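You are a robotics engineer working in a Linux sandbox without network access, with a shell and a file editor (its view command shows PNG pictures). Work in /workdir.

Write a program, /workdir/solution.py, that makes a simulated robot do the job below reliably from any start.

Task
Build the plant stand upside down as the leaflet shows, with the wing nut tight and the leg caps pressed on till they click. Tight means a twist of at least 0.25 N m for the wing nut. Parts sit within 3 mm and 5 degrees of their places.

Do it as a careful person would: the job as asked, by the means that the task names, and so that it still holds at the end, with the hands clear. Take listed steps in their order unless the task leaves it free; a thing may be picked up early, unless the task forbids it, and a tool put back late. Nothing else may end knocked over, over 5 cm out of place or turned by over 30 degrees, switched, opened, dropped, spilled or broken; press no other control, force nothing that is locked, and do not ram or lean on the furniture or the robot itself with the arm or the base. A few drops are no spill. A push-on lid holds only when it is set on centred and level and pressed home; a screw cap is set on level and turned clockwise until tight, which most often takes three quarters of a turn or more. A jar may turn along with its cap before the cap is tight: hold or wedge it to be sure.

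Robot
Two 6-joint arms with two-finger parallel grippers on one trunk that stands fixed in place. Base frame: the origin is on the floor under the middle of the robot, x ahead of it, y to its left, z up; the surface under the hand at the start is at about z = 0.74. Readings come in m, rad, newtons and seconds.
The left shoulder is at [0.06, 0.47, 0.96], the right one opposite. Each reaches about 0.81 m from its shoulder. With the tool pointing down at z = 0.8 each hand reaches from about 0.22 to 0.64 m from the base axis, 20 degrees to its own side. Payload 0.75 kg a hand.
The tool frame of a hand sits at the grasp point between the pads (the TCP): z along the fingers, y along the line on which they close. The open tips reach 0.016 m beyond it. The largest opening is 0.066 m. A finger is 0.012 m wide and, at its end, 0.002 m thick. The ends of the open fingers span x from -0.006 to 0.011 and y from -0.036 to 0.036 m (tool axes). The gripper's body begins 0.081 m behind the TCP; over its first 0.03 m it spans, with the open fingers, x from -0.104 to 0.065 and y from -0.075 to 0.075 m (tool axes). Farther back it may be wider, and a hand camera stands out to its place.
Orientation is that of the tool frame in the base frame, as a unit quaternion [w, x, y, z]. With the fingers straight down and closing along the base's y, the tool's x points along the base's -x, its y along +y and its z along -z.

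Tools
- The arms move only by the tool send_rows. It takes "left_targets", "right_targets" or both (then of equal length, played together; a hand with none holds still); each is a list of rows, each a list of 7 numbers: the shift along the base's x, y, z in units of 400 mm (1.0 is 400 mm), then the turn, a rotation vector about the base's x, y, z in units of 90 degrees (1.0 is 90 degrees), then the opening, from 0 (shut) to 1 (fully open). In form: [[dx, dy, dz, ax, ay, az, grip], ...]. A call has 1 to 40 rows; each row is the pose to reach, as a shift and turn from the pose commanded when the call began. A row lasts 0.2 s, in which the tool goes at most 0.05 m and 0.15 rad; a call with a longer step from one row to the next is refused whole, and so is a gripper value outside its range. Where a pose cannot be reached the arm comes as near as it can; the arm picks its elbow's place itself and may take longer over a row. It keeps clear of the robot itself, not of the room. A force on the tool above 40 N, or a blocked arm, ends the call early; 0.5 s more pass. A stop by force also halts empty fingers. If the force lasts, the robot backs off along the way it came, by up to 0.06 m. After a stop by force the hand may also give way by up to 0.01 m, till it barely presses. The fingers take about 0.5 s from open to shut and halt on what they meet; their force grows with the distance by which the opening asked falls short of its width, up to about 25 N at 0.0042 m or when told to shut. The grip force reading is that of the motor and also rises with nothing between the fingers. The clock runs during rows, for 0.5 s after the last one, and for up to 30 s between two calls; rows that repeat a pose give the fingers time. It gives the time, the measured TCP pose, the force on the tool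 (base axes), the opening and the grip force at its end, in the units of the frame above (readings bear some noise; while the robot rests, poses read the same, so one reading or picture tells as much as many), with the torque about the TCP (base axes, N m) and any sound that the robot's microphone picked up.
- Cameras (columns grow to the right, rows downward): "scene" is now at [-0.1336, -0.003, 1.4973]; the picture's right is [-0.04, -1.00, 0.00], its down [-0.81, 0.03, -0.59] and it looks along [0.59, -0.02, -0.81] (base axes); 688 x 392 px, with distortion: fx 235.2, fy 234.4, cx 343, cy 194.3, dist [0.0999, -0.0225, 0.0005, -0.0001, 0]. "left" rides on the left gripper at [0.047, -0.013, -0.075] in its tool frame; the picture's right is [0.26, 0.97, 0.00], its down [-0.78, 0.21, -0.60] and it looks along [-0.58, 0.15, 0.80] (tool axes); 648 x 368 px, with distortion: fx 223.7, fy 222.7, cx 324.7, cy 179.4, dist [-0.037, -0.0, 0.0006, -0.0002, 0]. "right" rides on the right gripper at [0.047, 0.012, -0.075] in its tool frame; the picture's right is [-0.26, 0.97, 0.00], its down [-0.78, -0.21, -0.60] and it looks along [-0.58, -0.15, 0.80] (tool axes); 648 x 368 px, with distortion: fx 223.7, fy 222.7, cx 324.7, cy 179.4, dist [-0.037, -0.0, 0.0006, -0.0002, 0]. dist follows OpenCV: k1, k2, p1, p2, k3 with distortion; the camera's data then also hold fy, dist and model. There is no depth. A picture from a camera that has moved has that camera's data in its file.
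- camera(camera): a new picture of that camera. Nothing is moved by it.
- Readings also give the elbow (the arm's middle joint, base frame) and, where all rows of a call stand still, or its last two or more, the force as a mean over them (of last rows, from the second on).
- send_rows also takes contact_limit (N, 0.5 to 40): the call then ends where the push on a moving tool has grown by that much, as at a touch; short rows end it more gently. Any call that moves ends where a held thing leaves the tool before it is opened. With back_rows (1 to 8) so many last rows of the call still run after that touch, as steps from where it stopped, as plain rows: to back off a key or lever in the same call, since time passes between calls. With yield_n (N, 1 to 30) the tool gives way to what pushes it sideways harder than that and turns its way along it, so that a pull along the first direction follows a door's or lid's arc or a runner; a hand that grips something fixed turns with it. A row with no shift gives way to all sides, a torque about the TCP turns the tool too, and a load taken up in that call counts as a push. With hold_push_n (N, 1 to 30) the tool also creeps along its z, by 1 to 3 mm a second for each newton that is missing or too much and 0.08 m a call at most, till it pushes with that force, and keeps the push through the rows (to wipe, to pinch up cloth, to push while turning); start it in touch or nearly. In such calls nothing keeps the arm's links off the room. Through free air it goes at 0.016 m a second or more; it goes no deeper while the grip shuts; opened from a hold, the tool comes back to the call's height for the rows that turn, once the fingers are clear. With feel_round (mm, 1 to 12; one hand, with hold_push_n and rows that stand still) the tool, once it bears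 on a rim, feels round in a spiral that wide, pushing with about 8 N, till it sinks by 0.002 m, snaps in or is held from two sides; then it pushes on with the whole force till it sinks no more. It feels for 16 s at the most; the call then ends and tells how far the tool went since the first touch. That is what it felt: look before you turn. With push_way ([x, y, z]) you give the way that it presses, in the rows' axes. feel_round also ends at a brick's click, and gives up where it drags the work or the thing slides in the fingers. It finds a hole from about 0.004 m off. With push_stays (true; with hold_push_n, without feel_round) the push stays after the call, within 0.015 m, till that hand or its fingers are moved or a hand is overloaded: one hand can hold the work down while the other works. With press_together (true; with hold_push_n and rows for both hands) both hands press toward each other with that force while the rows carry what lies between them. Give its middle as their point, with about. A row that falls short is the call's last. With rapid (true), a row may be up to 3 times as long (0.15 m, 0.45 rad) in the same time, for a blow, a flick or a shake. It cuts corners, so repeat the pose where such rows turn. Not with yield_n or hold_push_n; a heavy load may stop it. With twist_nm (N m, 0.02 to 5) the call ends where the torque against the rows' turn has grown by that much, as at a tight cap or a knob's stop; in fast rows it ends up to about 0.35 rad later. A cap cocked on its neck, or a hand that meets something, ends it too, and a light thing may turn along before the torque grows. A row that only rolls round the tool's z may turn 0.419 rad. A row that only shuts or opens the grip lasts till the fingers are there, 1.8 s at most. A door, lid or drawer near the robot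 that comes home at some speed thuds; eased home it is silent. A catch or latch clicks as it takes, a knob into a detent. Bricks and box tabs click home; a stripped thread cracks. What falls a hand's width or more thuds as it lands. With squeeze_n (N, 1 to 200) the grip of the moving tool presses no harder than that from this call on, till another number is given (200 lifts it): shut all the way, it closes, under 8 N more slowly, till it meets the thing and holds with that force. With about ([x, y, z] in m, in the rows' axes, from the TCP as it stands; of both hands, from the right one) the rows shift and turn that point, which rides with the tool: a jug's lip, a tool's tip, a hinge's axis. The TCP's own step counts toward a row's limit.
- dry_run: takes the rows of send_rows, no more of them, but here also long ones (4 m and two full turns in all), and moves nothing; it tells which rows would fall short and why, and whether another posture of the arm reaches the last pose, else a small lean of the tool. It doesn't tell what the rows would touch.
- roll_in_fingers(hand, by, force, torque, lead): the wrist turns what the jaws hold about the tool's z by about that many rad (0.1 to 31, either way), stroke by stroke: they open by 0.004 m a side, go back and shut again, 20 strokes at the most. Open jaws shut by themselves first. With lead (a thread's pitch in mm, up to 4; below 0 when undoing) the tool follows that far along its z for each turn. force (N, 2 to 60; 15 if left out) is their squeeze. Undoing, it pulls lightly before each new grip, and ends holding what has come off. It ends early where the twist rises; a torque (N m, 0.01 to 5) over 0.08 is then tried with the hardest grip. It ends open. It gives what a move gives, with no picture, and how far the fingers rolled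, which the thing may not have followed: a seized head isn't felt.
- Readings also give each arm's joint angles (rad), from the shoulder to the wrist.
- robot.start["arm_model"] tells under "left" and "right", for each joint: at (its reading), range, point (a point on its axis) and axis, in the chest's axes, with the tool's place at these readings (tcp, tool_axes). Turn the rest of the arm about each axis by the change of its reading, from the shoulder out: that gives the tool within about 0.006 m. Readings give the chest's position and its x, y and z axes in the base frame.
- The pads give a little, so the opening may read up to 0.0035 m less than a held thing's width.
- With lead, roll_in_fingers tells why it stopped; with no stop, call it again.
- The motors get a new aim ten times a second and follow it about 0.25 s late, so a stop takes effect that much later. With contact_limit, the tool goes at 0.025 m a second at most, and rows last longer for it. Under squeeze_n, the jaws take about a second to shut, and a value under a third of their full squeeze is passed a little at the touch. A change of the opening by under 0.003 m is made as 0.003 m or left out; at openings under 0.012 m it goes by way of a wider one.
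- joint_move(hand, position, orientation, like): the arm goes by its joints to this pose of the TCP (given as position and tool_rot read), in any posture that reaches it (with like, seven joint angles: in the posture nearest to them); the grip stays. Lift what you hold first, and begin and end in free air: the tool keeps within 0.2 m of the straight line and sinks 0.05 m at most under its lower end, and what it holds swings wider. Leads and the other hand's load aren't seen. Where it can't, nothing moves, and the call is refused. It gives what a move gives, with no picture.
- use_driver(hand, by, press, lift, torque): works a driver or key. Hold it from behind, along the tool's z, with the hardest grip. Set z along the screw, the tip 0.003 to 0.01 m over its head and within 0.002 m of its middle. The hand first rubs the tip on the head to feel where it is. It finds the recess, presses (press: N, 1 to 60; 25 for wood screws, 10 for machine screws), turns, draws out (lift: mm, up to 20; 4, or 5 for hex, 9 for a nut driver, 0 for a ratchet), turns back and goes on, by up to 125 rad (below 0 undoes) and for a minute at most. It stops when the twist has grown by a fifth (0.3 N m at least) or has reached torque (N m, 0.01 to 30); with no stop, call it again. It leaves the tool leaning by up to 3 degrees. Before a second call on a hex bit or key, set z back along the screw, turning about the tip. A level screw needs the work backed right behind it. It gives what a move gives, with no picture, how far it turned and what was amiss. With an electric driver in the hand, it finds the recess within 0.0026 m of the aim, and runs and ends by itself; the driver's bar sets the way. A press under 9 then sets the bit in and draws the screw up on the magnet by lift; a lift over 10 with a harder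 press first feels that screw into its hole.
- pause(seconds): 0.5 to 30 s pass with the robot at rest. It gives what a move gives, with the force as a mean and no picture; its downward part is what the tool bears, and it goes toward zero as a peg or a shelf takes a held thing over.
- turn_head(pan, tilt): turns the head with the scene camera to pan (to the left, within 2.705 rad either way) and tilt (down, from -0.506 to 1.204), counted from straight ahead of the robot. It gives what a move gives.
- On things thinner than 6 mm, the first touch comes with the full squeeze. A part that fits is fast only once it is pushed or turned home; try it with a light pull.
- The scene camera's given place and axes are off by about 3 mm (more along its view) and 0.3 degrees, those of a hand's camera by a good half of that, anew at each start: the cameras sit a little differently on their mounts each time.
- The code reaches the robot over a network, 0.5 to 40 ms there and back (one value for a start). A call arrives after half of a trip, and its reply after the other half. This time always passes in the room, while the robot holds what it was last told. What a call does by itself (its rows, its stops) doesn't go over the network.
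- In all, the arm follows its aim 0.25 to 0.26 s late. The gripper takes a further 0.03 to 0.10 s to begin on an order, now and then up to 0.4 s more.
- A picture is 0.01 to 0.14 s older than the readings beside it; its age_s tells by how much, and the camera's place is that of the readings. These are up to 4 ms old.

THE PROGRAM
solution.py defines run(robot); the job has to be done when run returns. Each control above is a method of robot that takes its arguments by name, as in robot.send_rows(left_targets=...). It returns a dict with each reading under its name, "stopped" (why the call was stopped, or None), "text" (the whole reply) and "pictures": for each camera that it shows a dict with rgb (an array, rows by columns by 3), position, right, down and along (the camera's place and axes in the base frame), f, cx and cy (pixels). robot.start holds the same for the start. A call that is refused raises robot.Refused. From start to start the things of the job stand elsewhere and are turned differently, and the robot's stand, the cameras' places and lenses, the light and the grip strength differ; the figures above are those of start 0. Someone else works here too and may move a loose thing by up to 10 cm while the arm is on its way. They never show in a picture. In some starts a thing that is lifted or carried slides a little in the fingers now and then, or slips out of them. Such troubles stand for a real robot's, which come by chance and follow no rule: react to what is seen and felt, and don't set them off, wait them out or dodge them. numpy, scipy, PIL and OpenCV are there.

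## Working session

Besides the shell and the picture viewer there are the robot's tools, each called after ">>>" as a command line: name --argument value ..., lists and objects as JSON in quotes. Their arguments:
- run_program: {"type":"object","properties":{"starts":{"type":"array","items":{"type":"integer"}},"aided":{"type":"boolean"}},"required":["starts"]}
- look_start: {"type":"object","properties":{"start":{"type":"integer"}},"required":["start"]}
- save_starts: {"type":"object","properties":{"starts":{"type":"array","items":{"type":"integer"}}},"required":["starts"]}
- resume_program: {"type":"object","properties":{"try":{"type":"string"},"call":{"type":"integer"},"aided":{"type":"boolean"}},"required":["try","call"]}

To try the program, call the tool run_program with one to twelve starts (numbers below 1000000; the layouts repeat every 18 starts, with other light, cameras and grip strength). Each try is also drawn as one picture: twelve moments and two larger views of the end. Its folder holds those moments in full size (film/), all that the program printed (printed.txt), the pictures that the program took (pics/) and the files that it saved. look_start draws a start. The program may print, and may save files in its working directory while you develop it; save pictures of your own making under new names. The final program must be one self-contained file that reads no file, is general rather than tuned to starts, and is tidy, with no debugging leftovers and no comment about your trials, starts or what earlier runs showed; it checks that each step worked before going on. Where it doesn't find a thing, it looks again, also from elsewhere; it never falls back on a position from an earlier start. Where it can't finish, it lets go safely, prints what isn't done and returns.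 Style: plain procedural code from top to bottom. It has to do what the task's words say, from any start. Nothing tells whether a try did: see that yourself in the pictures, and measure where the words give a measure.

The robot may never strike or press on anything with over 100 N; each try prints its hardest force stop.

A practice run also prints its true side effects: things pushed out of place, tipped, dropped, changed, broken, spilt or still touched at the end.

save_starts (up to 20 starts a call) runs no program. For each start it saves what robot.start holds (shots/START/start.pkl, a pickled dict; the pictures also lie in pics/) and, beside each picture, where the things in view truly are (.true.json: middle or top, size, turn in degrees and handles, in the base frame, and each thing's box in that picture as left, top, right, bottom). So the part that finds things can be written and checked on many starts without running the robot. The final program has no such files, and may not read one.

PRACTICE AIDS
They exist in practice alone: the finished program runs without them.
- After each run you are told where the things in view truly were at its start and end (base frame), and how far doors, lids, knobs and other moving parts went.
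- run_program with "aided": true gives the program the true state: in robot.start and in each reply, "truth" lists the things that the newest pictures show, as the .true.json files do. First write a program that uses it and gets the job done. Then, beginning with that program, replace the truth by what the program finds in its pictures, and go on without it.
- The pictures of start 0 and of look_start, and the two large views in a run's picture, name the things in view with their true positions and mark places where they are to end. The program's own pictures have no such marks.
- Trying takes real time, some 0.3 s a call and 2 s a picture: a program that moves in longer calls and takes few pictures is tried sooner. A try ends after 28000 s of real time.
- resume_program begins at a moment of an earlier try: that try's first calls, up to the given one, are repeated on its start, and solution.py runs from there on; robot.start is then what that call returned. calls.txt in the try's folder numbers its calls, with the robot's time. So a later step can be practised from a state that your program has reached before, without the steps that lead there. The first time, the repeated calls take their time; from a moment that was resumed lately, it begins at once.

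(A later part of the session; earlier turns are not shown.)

```bash
cd /workdir && wc -l src/*.py && cat src/p8_handle.py
```

```text
    44 src/dbg.py
   155 src/p1_geometry.py
   214 src/p2_models.py
   189 src/p3_vision.py
   173 src/p4_motion.py
   151 src/p5_ways.py
   139 src/p6_look.py
   341 src/p7_survey.py
   492 src/p8_handle.py
   604 src/p9_build.py
    26 src/xbody.py
    37 src/xdrop.py
    29 src/xlook.py
     3 src/xplan.py
     8 src/xrun.py
  2605 total
# ---------------------------------------------------------------- choosing grasps
# A grasp is a tool pose in the frame of a thing. Costs are infinite for what cannot be done.

def grasp_set(yaws, pitches, height, depth, across=0.003):
    """The pads meet on the thing's axis at this height, and the tips reach that much farther."""
    yaw, pitch = (grid.ravel() for grid in np.meshgrid(yaws, pitches))
    axes = pointing_down(yaw, pitch)
    return frame(axes, np.outer(height + 0.0015 * np.abs(np.sin(pitch)), UP) - axes @ (across, 0, TIP[2] - depth))


PITCHES = np.arange(-7, 8) * 0.15
GRASPS = dict(top=grasp_set(ALL_ROUND, PITCHES, 0.017, 0.007), leg=grasp_set(QUARTERS, PITCHES, 0.105, 0.008),
              disc=grasp_set(ALL_ROUND, PITCHES, 0.0105, 0.004), cap=grasp_set(QUARTERS, PITCHES, 0.0125, 0.004),
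              nut=grasp_set((0, np.pi), PITCHES, 0.0072, 0.0035))
DRAGGING_GRASPS = np.concatenate([grasp_set(QUARTERS, PITCHES, 0.055, 0.007),
                                  shifted(grasp_set(QUARTERS[::2], PITCHES, 0.0115, 0.004), (0.072, 0, 0)),
                                  shifted(grasp_set(QUARTERS[1::2], PITCHES, 0.0115, 0.004), (0, 0.072, 0))])
FISHING_GRASPS = grasp_set(ALL_ROUND, PITCHES, 0.0, 0.004)
SCREWING_GRASPS = grasp_set((0, np.pi), [0], 0.0068, 0.0035, 0.0005)
WIDTH = dict(top=0.0098, leg=0.016, disc=0.029, nut=0.0195, cap=0.023)
MASS = dict(top=0.0, leg=0.63, disc=0.06, nut=0.02, cap=0.01)
BALANCE = dict(leg=(0.02, 0.02, 0.03))
TIPPING_HEIGHT = dict(nut=0.0165, cap=CAP_HEIGHT / 2)
FINGER_ROOM, HOVER = 0.022, 0.045


def backed(poses, distance):
    return shifted(poses, -distance * poses[..., :3, 2])


def burden_of(kind, grasps):
    return MASS[kind], place_of(inverse(grasps), BALANCE.get(kind, (0, 0, 0)))


def too_heavy(arm, kind, poses, grasps):
    """For tool poses with their grasps, whether the shoulder could not raise the thing there."""
    mass, centres = burden_of(kind, grasps)
    if mass < 0.3:
        return np.zeros(poses.shape[:-2], bool)
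    return overloaded(arm["hand"], backward(arm["hand"], poses), (mass * 1.05, centres[..., None, :]))


def hand_costs(arm, blocks, poses, width):
    """What it costs to have the open hand at these poses, and to come and go along the fingers."""
    costs = np.full(len(poses), np.inf)
    able = reachable(arm, poses, 0.03) & reachable(arm, backed(poses, HOVER), 0.01)
    if able.any():
        poses, points = poses[able], gripper_points(min(FULL_OPENING, width + FINGER_ROOM))
        gap = np.min([clearance(blocks, apply(backed(poses, back), points)) for back in (0, HOVER / 2, HOVER)], 0)
        floor = apply(poses, points)[..., 2].min(1) - TABLE
        joints = backward(arm["hand"], poses) - arm["offsets"]
        cramp = np.maximum(0, 0.15 - np.minimum(joints - JOINT_LOW, JOINT_HIGH - joints)).sum(1)
        lean = np.arccos(np.clip(-poses[:, 2, 2], -1, 1))
        cost = 60 * np.maximum(0, 0.015 - gap) + 3 * cramp + 0.7 * lean + 0.05 * np.abs(joints[:, 5])
        for bump in arm["bumps"]:
            cost += 3 * (np.linalg.norm(poses[:, :3] - bump[:3], axis=1) @ (0.08, 0.08, 0.08, 1) < 0.07)
        costs[able] = np.where((gap > 0.002) & (floor > 0.0012), cost, np.inf)
    return costs


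def pick_costs(job, arm, thing, grasps, blocks=None, lifting=True):
    poses = thing["pose"] @ grasps
    costs = hand_costs(arm, blocks or obstacles(job), poses, grip_width(thing["kind"], grasps))
    return np.where(lifting & too_heavy(arm, thing["kind"], poses, grasps), np.inf, costs)


def grip_width(kind, grasps):
    """The nut is the wider when its wings come between the pads."""
    return 0.048 if kind == "nut" and np.any(np.abs(grasps[..., 0, 1]) > 0.3) else WIDTH[kind]


# ---------------------------------------------------------------- picking up and setting down

def held_pose(arm):
    return tool_pose(arm) @ arm["hold"]


def holding(arm):
    return abs(arm["opening"] - arm["width"] + 0.0014) < (0.008 if arm["width"] > 0.04 else 0.004)


def pinched(arm, hold):
    """The pose nearest to a hold in which the thing is midway between the pads and its flat sides lie flush with them."""
    axes = hold[:3, :3]
    if arm["load"]["kind"] in ("leg", "cap"):
        face = axes[:, np.abs(axes[1]).argmax()]
        axes = rotation(np.cross(face, (0, np.sign(face[1]), 0)) / np.sinc(np.arccos(min(1, abs(face[1]))) / np.pi)) @ axes
    return frame(axes, place_of(hold, arm["pinch"]) * (1, 0, 1) - axes @ arm["pinch"])


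def check_hold(arm, view):
    """See how the thing sits between the pads now: it may have slid or swung, and the nut may have spun."""
    kind, model, camera, hold = arm["load"]["kind"], arm["load"]["model"], inverse(arm["mount"]), pinched(arm, arm["hold"])
    effect = np.kron(np.eye(2), hold[:3, :3])
    effect[:3, 3:] = hold[:3, :3] @ np.cross(np.eye(3), arm["pinch"]).T
    swing, spin = 0.05 if kind == "leg" else 0.006, 0.1 if kind == "nut" else 0.015
    strict, lax = (effect.T @ trust(0.003, 0.0005 * give, 0.003, 0.005 * give, swing, spin) @ effect for give in (0.05, 1))

    def best_of(trials, spreads, handicap):
        fit = max((refine(view, model, camera @ trial, strict, spreads=spreads) for trial in trials), key=merit)
        fit = refine(view, model, fit["pose"], lax, spreads=NARROW)
        return dict(fit, rank=merit(fit) * handicap)

    def better(*fits):
        return max(fits, key=lambda fit: fit["rank"])

    fit, pivot = better(best_of([hold], NARROW, 1), best_of([hold], WIDE, 0.9)), frame(np.eye(3), TIP - (0, 0, 0.005))
    if kind == "nut" and fit["share"] < 0.88:
        spun = [shifted(hold, (x, 0, 0)) @ upright(0, 0, 0, turn)
                for x in (-0.002, 0, 0.002) for turn in np.linspace(-0.75, 0.75, 13)]
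        fit = better(fit, best_of(spun, WIDE, 0.92))
    if fit["share"] < 0.7:
        slides = [frame(about(1, turn), (0, 0, slide)) for slide in (0, 0.005, 0.01) for turn in np.linspace(-0.3, 0.3, 13)]
        fit = better(fit, best_of([pivot @ slide @ inverse(pivot) @ hold for slide in slides], WIDE, 0.76))
    note("  hold", kind, fit["count"], round(fit["share"], 2), mm(difference(camera @ arm["hold"], fit["pose"]))) if VERBOSE or fit["share"] < 0.7 or np.abs(difference(camera @ arm["hold"], fit["pose"]) * (1, 1, 1, 0.1, 0.1, 0.02)).max() > 0.003 else 0  #D
    if not holding(arm):
        raise Setback("the %s has slipped" % kind)
    good = fit["share"] > (0.45 if np.linalg.norm(difference(camera @ hold, fit["pose"])[:3]) < 0.003 else 0.62)
    if good:
        arm["hold"] = arm["mount"] @ fit["pose"]
    return good


def take_hold(job, arm, thing, grasp):
    """Go to a thing, look, and shut the fingers on it."""
    arm["width"] = grip_width(thing["kind"], grasp)
    travel(job, arm, backed(thing["pose"] @ grasp, HOVER))
    set_opening(job, arm, arm["width"] + FINGER_ROOM)
    for _ in range(3):
        view = hand_view(job, arm)
        seen = see_again(job, view, thing)
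        watch(job, view)
        if tilt_of(thing["pose"]) < 1e-6:
            seen = levelled(seen, seen[2, 3])
        if thing["kind"] == "disc":
            seen = seen @ upright(0, 0, 0, yaw_of(inverse(seen) @ tool_pose(arm) @ inverse(grasp)))
        change = difference(tool_pose(arm), backed(seen @ grasp, HOVER))
        gap = clearance(obstacles(job, [thing]), apply(thing["pose"] @ grasp, gripper_points(arm["opening"]))[None])[0]
        if np.linalg.norm(change * (1, 1, 1, 0.05, 0.05, 0.05)) < 0.008 and gap > 0.001:
            break
        if np.isinf(hand_costs(arm, obstacles(job), (thing["pose"] @ grasp)[None], arm["width"])[0]):
            raise Setback("the %s needs another grasp" % thing["kind"])
        glide(job, arm, backed(seen @ grasp, HOVER))
    glide(job, arm, backed(seen @ grasp, 0.003))
    settle(job, arm, seen @ grasp)
    set_opening(job, arm, 0)
    hold = inverse(tool_pose(arm)) @ seen
    note(" took", arm["hand"], thing["kind"], thing["pose"][:3, 3].round(3), "lean", round(np.arccos(-tool_pose(arm)[2, 2]), 2), "op", arm["opening"], mm(difference(hold @ grasp, np.eye(4))[:3]), "call", job["calls"])  #D
    if thing["dropped"] and arm["opening"] > 0.003:
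        arm["width"] = arm["opening"] + 0.001
    if not holding(arm):
        open_and_leave(job, arm)
        lose(thing)
        raise Setback("the fingers missed the %s" % thing["kind"])
    arm.update(load=thing, grasp=grasp, pinch=place_of(grasp, TIP) if thing["kind"] == "leg" else thing["model"]["middle"])
    arm["hold"] = pinched(arm, hold)


def raise_load(job, arm, height):
    """Lift straight up; where the shoulder is too weak, by the elbow."""
    arm["burden"] = burden_of(arm["load"]["kind"], inverse(arm["hold"]))
    goal = shifted(tool_pose(arm), UP * height)
    if overloaded(arm["hand"], true_joints(arm), arm["burden"]):
        for _ in range(3):
            steer(job, arm, goal, TIP, 0.0001, 0.002)
    else:
        glide(job, arm, goal)


def pick(job, arm, thing, grasp):
    take_hold(job, arm, thing, grasp)
    raise_load(job, arm, 0.015)
    check_hold(arm, hand_view(job, arm))


def open_and_leave(job, arm):
    set_opening(job, arm, arm["width"] + FINGER_ROOM)
    glide(job, arm, backed(tool_pose(arm), HOVER))


def let_go(job, arm):
    thing = arm["load"]
    thing["pose"] = at_rest(job, thing, held_pose(arm))
    arm.update(load=None, burden=NO_BURDEN)
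    follow(job, arm, [true_joints(arm)], free=False)
    open_and_leave(job, arm)


def set_down(job, arm, spot):
    travel(job, arm, shifted(spot, UP * 0.014) @ inverse(arm["hold"]))
    view = hand_view(job, arm)
    check_hold(arm, view)
    watch(job, view)
    goal = shifted(spot, -UP * 0.002) @ inverse(arm["hold"])
    goal = shifted(goal, UP * max(0, support_height(job, spot[:3, 3]) - apply(goal, gripper_points(arm["opening"]))[:, 2].min()))
    glide(job, arm, goal, 0.008, free=False)
    steer(job, arm, goal, TIP, free=False)
    let_go(job, arm)


def slide(job, arm, spot):
    """Drag what the fingers hold over the table to a spot, making up for the lag of the soft joints."""
    arm["burden"] = burden_of(arm["load"]["kind"], inverse(arm["hold"]))
    start, lag, done = tool_pose(arm), np.zeros(6), 0.0
    way = difference(start, levelled(spot, held_pose(arm)[2, 3]) @ inverse(arm["hold"]))
    stride = 0.02 / max(0.02, np.linalg.norm(way * (1, 1, 1, 0.1, 0.1, 0.1)))
    for _ in range(int(12 + 2 / stride)):
        behind = apart(tool_pose(arm), nudged(start, way * done))
        if done == 1 and behind < 0.005:
            break
        done = min(1, done + stride * (behind < 0.014))
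        joints = backward(arm["hand"], nudged(start, way * done))
        follow(job, arm, [joints + lag], 0.012, free=False)
        lag += joints - true_joints(arm)
    note("  slid", round(done, 2), mm(behind), "steps", _, "lag", mm(lag), arm["force"])  #D


# ---------------------------------------------------------------- moving things to better places

def free_spots(job, thing, rest, keep_free, on_top):
    """Poses on the table, or on the bare top, at which a thing lying this way has room all round."""
    places, blocks = GROUND[::7, ::7].reshape(-1, 3), obstacles(job, [thing]) + keep_free
    size = np.linalg.norm((thing["model"]["points"] - thing["model"]["middle"])[:, :2], axis=1).max()
    places = places[(inside_table(job, places) > size + 0.02) & (places[:, 0] < 0.62)]
    ring = np.vstack([round_edge(0, 0, 0.01, min(radius, 0.05), 16)[:, :3] for radius in (size, size / 2, 0)])
    places = places[clearance(blocks, places[:, None] + ring) > (0.012 if size > 0.04 else 0.028)]
    if on_top:
        raised = apply(job["top"]["pose"], round_edge(0, 0, 0, 0.06, 12)[:, :3])
        places = np.vstack([places, raised[clearance(obstacles(job, [thing, job["top"]]), raised[:, None] + ring) > 0.035]])
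    tipped = shifted(rest, -place_of(rest, thing["model"]["middle"]) * (1, 1, 0))
    spots = (frame(about(2, ALL_ROUND + yaw_of(thing["pose"])), places[:, None]) @ tipped).reshape(-1, 4, 4)
    return spots[clearance(blocks, apply(spots, thing["model"]["points"])) > 0.014] if thing["kind"] == "leg" else spots


def sliding_room(job, arm, thing, grasp, spot):
    """The clearance on the straight way over the table."""
    start = thing["pose"] @ grasp
    poses = np.array([nudged(start, difference(start, spot @ grasp) * share) for share in np.linspace(0, 1, 16)])
    if not reachable(arm, poses).all():
        return -1.0
    points = np.vstack([gripper_points(WIDTH[thing["kind"]]), apply(inverse(grasp), thing["model"]["points"])])
    gaps = clearance(obstacles(job, [thing]), apply(poses, points))
    return (gaps - min(gaps[0] - 0.002, 0.008)).min()


def choose_spot(job, arm, thing, grasps, costs, rest, taker, wanted, keep_free=(), sliding=False):
    """A grasp, and a spot from which the taker can then lift the thing with a wanted grasp."""
    kind, hand, middle = thing["kind"], arm["hand"], thing["model"]["middle"]
    order = np.argsort(costs)[:min(16, np.isfinite(costs).sum())]
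    spots = free_spots(job, thing, rest, list(keep_free), taker is not arm and not job["built"] and kind != "leg")
    if len(order) == 0 or len(spots) == 0:
        return None
    grasps, costs, blocks = grasps[order], costs[order], obstacles(job, [thing])
    later = spots[:, None] @ wanted
    able = reachable(taker, later, 0.1)
    able[able] = ~too_heavy(taker, kind, shifted(later[able], UP * 0.02), wanted[np.nonzero(able)[1]])
    spots = spots[able.any(1) | (len(wanted) == 0)]
    before, after = backward(hand, thing["pose"] @ grasps), backward(hand, spots[:, None] @ grasps)
    places = place_of(spots, middle)
    stretch = np.linalg.norm((places - SHOULDER[taker["hand"]])[:, :2], axis=1)
    total = costs + np.abs(after - before) @ (0, 0, 0, 0.1, 0.1, 0.6 if sliding else 0.1)
    distance = np.linalg.norm(places - place_of(thing["pose"], middle), axis=1)
    total += (5 * distance + 6 * np.maximum(0, np.abs(stretch - 0.38) - 0.07))[:, None]
    total[~reachable(arm, spots[:, None] @ grasps, 0.05)] = np.inf
    if sliding:
        start = place_of(thing["pose"], middle)
        gaps = clearance(blocks, np.linspace(start, places, 12, axis=1) * (1, 1, 0) + UP * (TABLE + 0.005))
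        total[gaps < gaps.max(initial=0) - 0.004] = np.inf
    else:
        total[too_heavy(arm, kind, thing["pose"] @ grasps, grasps) & (after[..., 1] < before[:, 1] + 0.03)] = np.inf
    best = np.argsort(total, axis=None)[:min(1500, np.isfinite(total).sum())]
    spot, grasp = np.unravel_index(best, total.shape)
    total = total.ravel()[best] + hand_costs(arm, blocks, spots[spot] @ grasps[grasp], grip_width(kind, grasps))
    for k in np.argsort(total)[:min(400, np.isfinite(total).sum())]:
        if sliding and sliding_room(job, arm, thing, grasps[grasp[k]], spots[spot[k]]) < 0:
            continue
        if len(wanted) == 0 or pick_costs(job, taker, dict(thing, pose=spots[spot[k]]), wanted, blocks).min() < 2:
            return grasps[grasp[k]], spots[spot[k]]
    return None


def relocate(job, arm, thing, taker, wanted, keep_free=(), rest=None, grasps=None):
    """Carry a thing to a better spot, or drag it if it is too heavy out there. False if neither can be done."""
    kind, rest = thing["kind"], RESTS[thing["kind"]][0] if rest is None else rest
    grasps = GRASPS[kind] if grasps is None else grasps
    costs = pick_costs(job, arm, thing, grasps, lifting=len(wanted) > 0)
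    plan = choose_spot(job, arm, thing, grasps, costs, rest, taker, wanted, keep_free)
    if plan:
        note(" relocate", arm["hand"], kind, "to", plan[1][:3, 3].round(3))  #D
        pick(job, arm, thing, plan[0])
        set_down(job, arm, plan[1])
    elif kind == "leg" and thing["pose"][2, 3] < TABLE + 0.003:
        costs = pick_costs(job, arm, thing, DRAGGING_GRASPS, lifting=False)
        plan = choose_spot(job, arm, thing, DRAGGING_GRASPS, costs, rest, taker, wanted, keep_free, sliding=True)
        if plan:
            note(" drag", arm["hand"], kind, "to", plan[1][:3, 3].round(3))  #D
            take_hold(job, arm, thing, plan[0])
            slide(job, arm, plan[1])
            check_hold(arm, hand_view(job, arm))
            let_go(job, arm)
    if plan:
        see_again(job, hand_view(job, arm), thing)
    return plan is not None


def loose(job, kind):
    return [thing for thing in job["things"] if thing["kind"] == kind and thing["pose"] is not None]


def reach_to(arm, thing):
    return np.linalg.norm((thing["pose"][:3, 3] - SHOULDER[arm["hand"]])[:2])


def surroundings(pose, half):
    return [centred_box(half, half, -0.1, 0.2)], pose


def by_stand(job, margin=0.01):
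    return [surroundings(job["top"]["pose"], TOP_HALF + margin)] if job["top"]["pose"] is not None else []


def is_by_stand(job, thing, margin):
    return clearance(by_stand(job, margin), thing["pose"][None, None, :3, 3])[0] < 0


def owner(job, thing):
    """The arm that is to fit a part: the left one takes the disc, the nut and the two legs and caps nearest to it."""
    rank = sum(reach_to(job["left"], other) < reach_to(job["left"], thing) for other in loose(job, thing["kind"]))
    return job["left" if rank < 2 else "right"]


def put_aside(job, thing, keep_free):
    """Move a thing out of the way, with whichever arm can, and leave it in its owner's reach."""
    taker, wanted = owner(job, thing), GRASPS[thing["kind"]][np.abs(GRASPS[thing["kind"]][:, 2, 2]) > 0.999]
    other = job[OTHER_HAND[taker["hand"]]]
    return (relocate(job, taker, thing, taker, wanted, keep_free)
            or relocate(job, other, thing, other if thing["kind"] == "cap" else taker, wanted, keep_free))


def arms_for(job, thing):
    return sorted((job[hand] for hand in HANDS), key=lambda arm: reach_to(arm, thing))


def fish_out(job, thing):
    """Take a small thing that lies awkwardly by its middle, any way round, and leave it in the open."""
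    pose, thing["dropped"] = thing["pose"], True
    grasps = inverse(pose) @ shifted(FISHING_GRASPS, place_of(pose, thing["model"]["middle"]))
    rest, keep_free = shifted(pose, -UP * lowest_of(thing, pose)), by_stand(job, 0.1) + [surroundings(upright(*pose[:3, 3]), 0.01)]
    from_above = grasps[FISHING_GRASPS[:, 2, 2] < -0.999]
    return any(relocate(job, arm, thing, arm, from_above, keep_free, rest, grasps) for arm in arms_for(job, thing))


def clear_round(job, arm, thing):
    """Get at a thing that is hemmed in: fish it out, or move away what stands nearest to it on the side of the arm."""
    if thing["kind"] in SMALL and fish_out(job, thing):
        return
    others = [near for near in job["things"] if near is not thing and near is not job["top"] and near["pose"] is not None]
    way = thing["pose"][:3, 3] + 0.06 * about(2, np.arctan2(*(SHOULDER[arm["hand"]] - thing["pose"][:3, 3])[1::-1]))[:, 0]
    keep_free = by_stand(job) + [surroundings(upright(*way), 0.13)]
    for near in sorted(others, key=lambda near: np.linalg.norm(near["pose"][:3, 3] - way))[:3]:
        if np.linalg.norm(near["pose"][:3, 3] - way) < 0.17 and put_aside(job, near, keep_free):
            return
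    lose(thing)
    raise Setback("the %s cannot be reached" % thing["kind"])


# ---------------------------------------------------------------- setting up what has fallen over

def on_ground(thing):
    """A level frame under the middle of a small thing, with x along the axis about which it has tipped."""
    pose = thing["pose"]
    x, y, _ = place_of(pose, thing["model"]["middle"])
    return upright(x, y, max(TABLE, lowest_of(thing, pose)), np.arctan2(pose[1, 0], pose[0, 0]))


def laid(thing, ground, tilt):
    rest = lying(thing["kind"], 0, tilt)
    return ground @ shifted(rest, -place_of(rest, thing["model"]["middle"]) * (1, 1, 0))


def mouth_is_up(view, cap, pose):
    """Whether a cap that is seen at this pose shows a dark hole inside a lighter rim."""
    lid = frame(on_ground(cap)[:3, :3], place_of(pose, cap["model"]["middle"]) + UP * CAP_HEIGHT / 2)

    def brightness(points):
        return sample(view["image"], project(view, apply(inverse(view["pose"]) @ lid, points))).mean(-1)

    rim = np.array([[(out, along, 0) for along in (-0.003, 0, 0.003)] for out in (0.008, 0.009, 0.01)])
    sides = sorted(brightness(rim @ turn).mean(1).max() for turn in about(2, QUARTERS))
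    hole = np.median(brightness(round_edge(0, 0, 0, 0.003, 16)[:, :3]))
    note("  mouth", round(hole, 1), np.round(sides, 1))  #D
    return hole + 2 < 0.65 * (sides[1] + 2)


def feel_cap(job, arm, cap):
    """Find out which face a fallen cap lies on: it is shorter than it is wide. Which end is open, the next look will show."""
    widths = []
    for quarter in range(2):
        grasps = inverse(cap["pose"]) @ on_ground(cap) @ GRASPS["cap"][quarter::2][np.abs(GRASPS["cap"][quarter::2, 2, 2]) > 0.95]
        costs = pick_costs(job, arm, cap, grasps)
        if np.isinf(costs).all():
            return False
        take_hold(job, arm, cap, grasps[costs.argmin()])
        widths.append(arm["opening"])
        let_go(job, arm)
    view = hand_view(job, arm)
    seen = see_again(job, view, cap)
    note("  felt", mm(widths))  #D
    if abs(widths[0] - widths[1]) < 0.0012:
        cap["pose"] = at_rest(job, cap, laid(cap, on_ground(cap), np.pi * mouth_is_up(view, cap, seen)))
    else:
        poses = [laid(cap, on_ground(cap) @ upright(0, 0, 0, yaw), np.pi / 2) for yaw in QUARTERS[np.argmin(widths)::2]]
        cap["pose"] = max(poses, key=lambda pose: pose[:3, 2] @ cap["pose"][:3, 2])
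    cap["dropped"] = False
    return True


def tipping_grasps(thing):
    """Grasps that close along the axis about which a cap or the nut has tipped: the nut by the tips of its wings."""
    pose, ground = thing["pose"], on_ground(thing)
    yaw, pitch = (grid.ravel() for grid in np.meshgrid((-np.pi / 2, np.pi / 2), np.arange(-13, 20) * 0.05))
    axes = pointing_down(yaw_of(ground) + yaw, pitch)
    poses = frame(axes, place_of(pose, UP * TIPPING_HEIGHT[thing["kind"]]) - axes @ (TIP - UP * 0.004))
    lowest = apply(poses, gripper_points(0.03)[:4])[..., 2].min(1)
    return inverse(pose) @ shifted(poses, np.outer(np.maximum(0, ground[2, 3] + 0.0015 - lowest), UP))


def tip_over(job, arm, thing):
    """Pick a thing up with the hand leaning one way and set it down with the hand leaning the other;
    if there is no room for that, take it to where there is."""
    kind, tilt = thing["kind"], np.arctan2(thing["pose"][2, 1], thing["pose"][2, 2]) % (2 * np.pi)
    grasps = tipping_grasps(thing)
    for turn in (1.45, 1.3):
        rest = lying(kind, 0, tilt - turn)
        able = grasps[apply(rest @ grasps, gripper_points(0.06))[..., 2].min(1) > 0.0015]
        plan = choose_spot(job, arm, thing, able, pick_costs(job, arm, thing, able), rest, arm, able[:0], by_stand(job, 0.06))
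        if plan:
            note(" tip", arm["hand"], kind, round(tilt, 2), "to", plan[1][:3, 3].round(3))  #D
            pick(job, arm, thing, plan[0])
            set_down(job, arm, plan[1])
            thing.update(dropped=True, pose=laid(thing, on_ground(dict(thing, pose=plan[1])), np.pi / 2 * (tilt > 2.6)))
            see_again(job, hand_view(job, arm), thing)
            return True
    return relocate(job, arm, thing, arm, able, by_stand(job, 0.06), lying(kind, 0, tilt), grasps)


def take_stock(job, kinds):
    """Find the things of these kinds, and set up those that have fallen over."""
    for _ in range(12):
        find_missing(job, kinds)
        fallen = [thing for kind in kinds for thing in loose(job, kind)
                  if tilt_of(thing["pose"]) > 1 or (kind == "cap" and thing["dropped"])]
        if not fallen:
            return
        thing, arms = fallen[0], arms_for(job, fallen[0])
        remedy = feel_cap if thing["kind"] == "cap" and thing["dropped"] else tip_over
        if is_by_stand(job, thing, 0.02) or not any(remedy(job, arm, thing) for arm in arms):
            clear_round(job, arms[0], thing)
    raise Setback("the %s does not stand up" % thing["kind"])


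# ---------------------------------------------------------------- fetching a part

def make_ready(job, arm, thing, wanted):
    """One move toward having a thing where this arm can lift it with a wanted grasp."""
    if relocate(job, arm, thing, arm, wanted, by_stand(job)):
        return
    if thing["pose"][2, 3] > TABLE + 0.003 and relocate(job, arm, thing, arm, wanted[:0], by_stand(job)):
        return
    if not relocate(job, job[OTHER_HAND[arm["hand"]]], thing, arm, GRASPS[thing["kind"]][::3]):
        clear_round(job, arm, thing)


def fetch(job, arm, kind, grasps, costs, place):
    """Pick up a loose part for a place, with one of these grasps, the costs of whose later use are given."""
    if np.isinf(costs).all():
        raise Setback("the place of the %s is out of reach" % kind)
    for _ in range(5):
        take_stock(job, ["top", kind])
        things = sorted(loose(job, kind), key=lambda thing: reach_to(arm, thing))
        on_stand = [thing for thing in things if thing["pose"][2, 3] > TABLE + 0.003]
        things = on_stand or things
        totals = np.array([costs + pick_costs(job, arm, thing, grasps, lifting=apart(thing["pose"], place) > 0.015)
                           + 2 * reach_to(arm, thing) for thing in things])
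        which, grasp = np.unravel_index(totals.argmin(), totals.shape)
        if np.isfinite(totals.min()) and costs[grasp] < costs.min() + 1.5:
            pick(job, arm, things[which], grasps[grasp])
            return grasp
        make_ready(job, arm, things[0], grasps[np.argsort(costs)[:min(8, (costs < costs.min() + 1).sum())]])
    raise Setback("the %s cannot be brought within reach" % kind)
```

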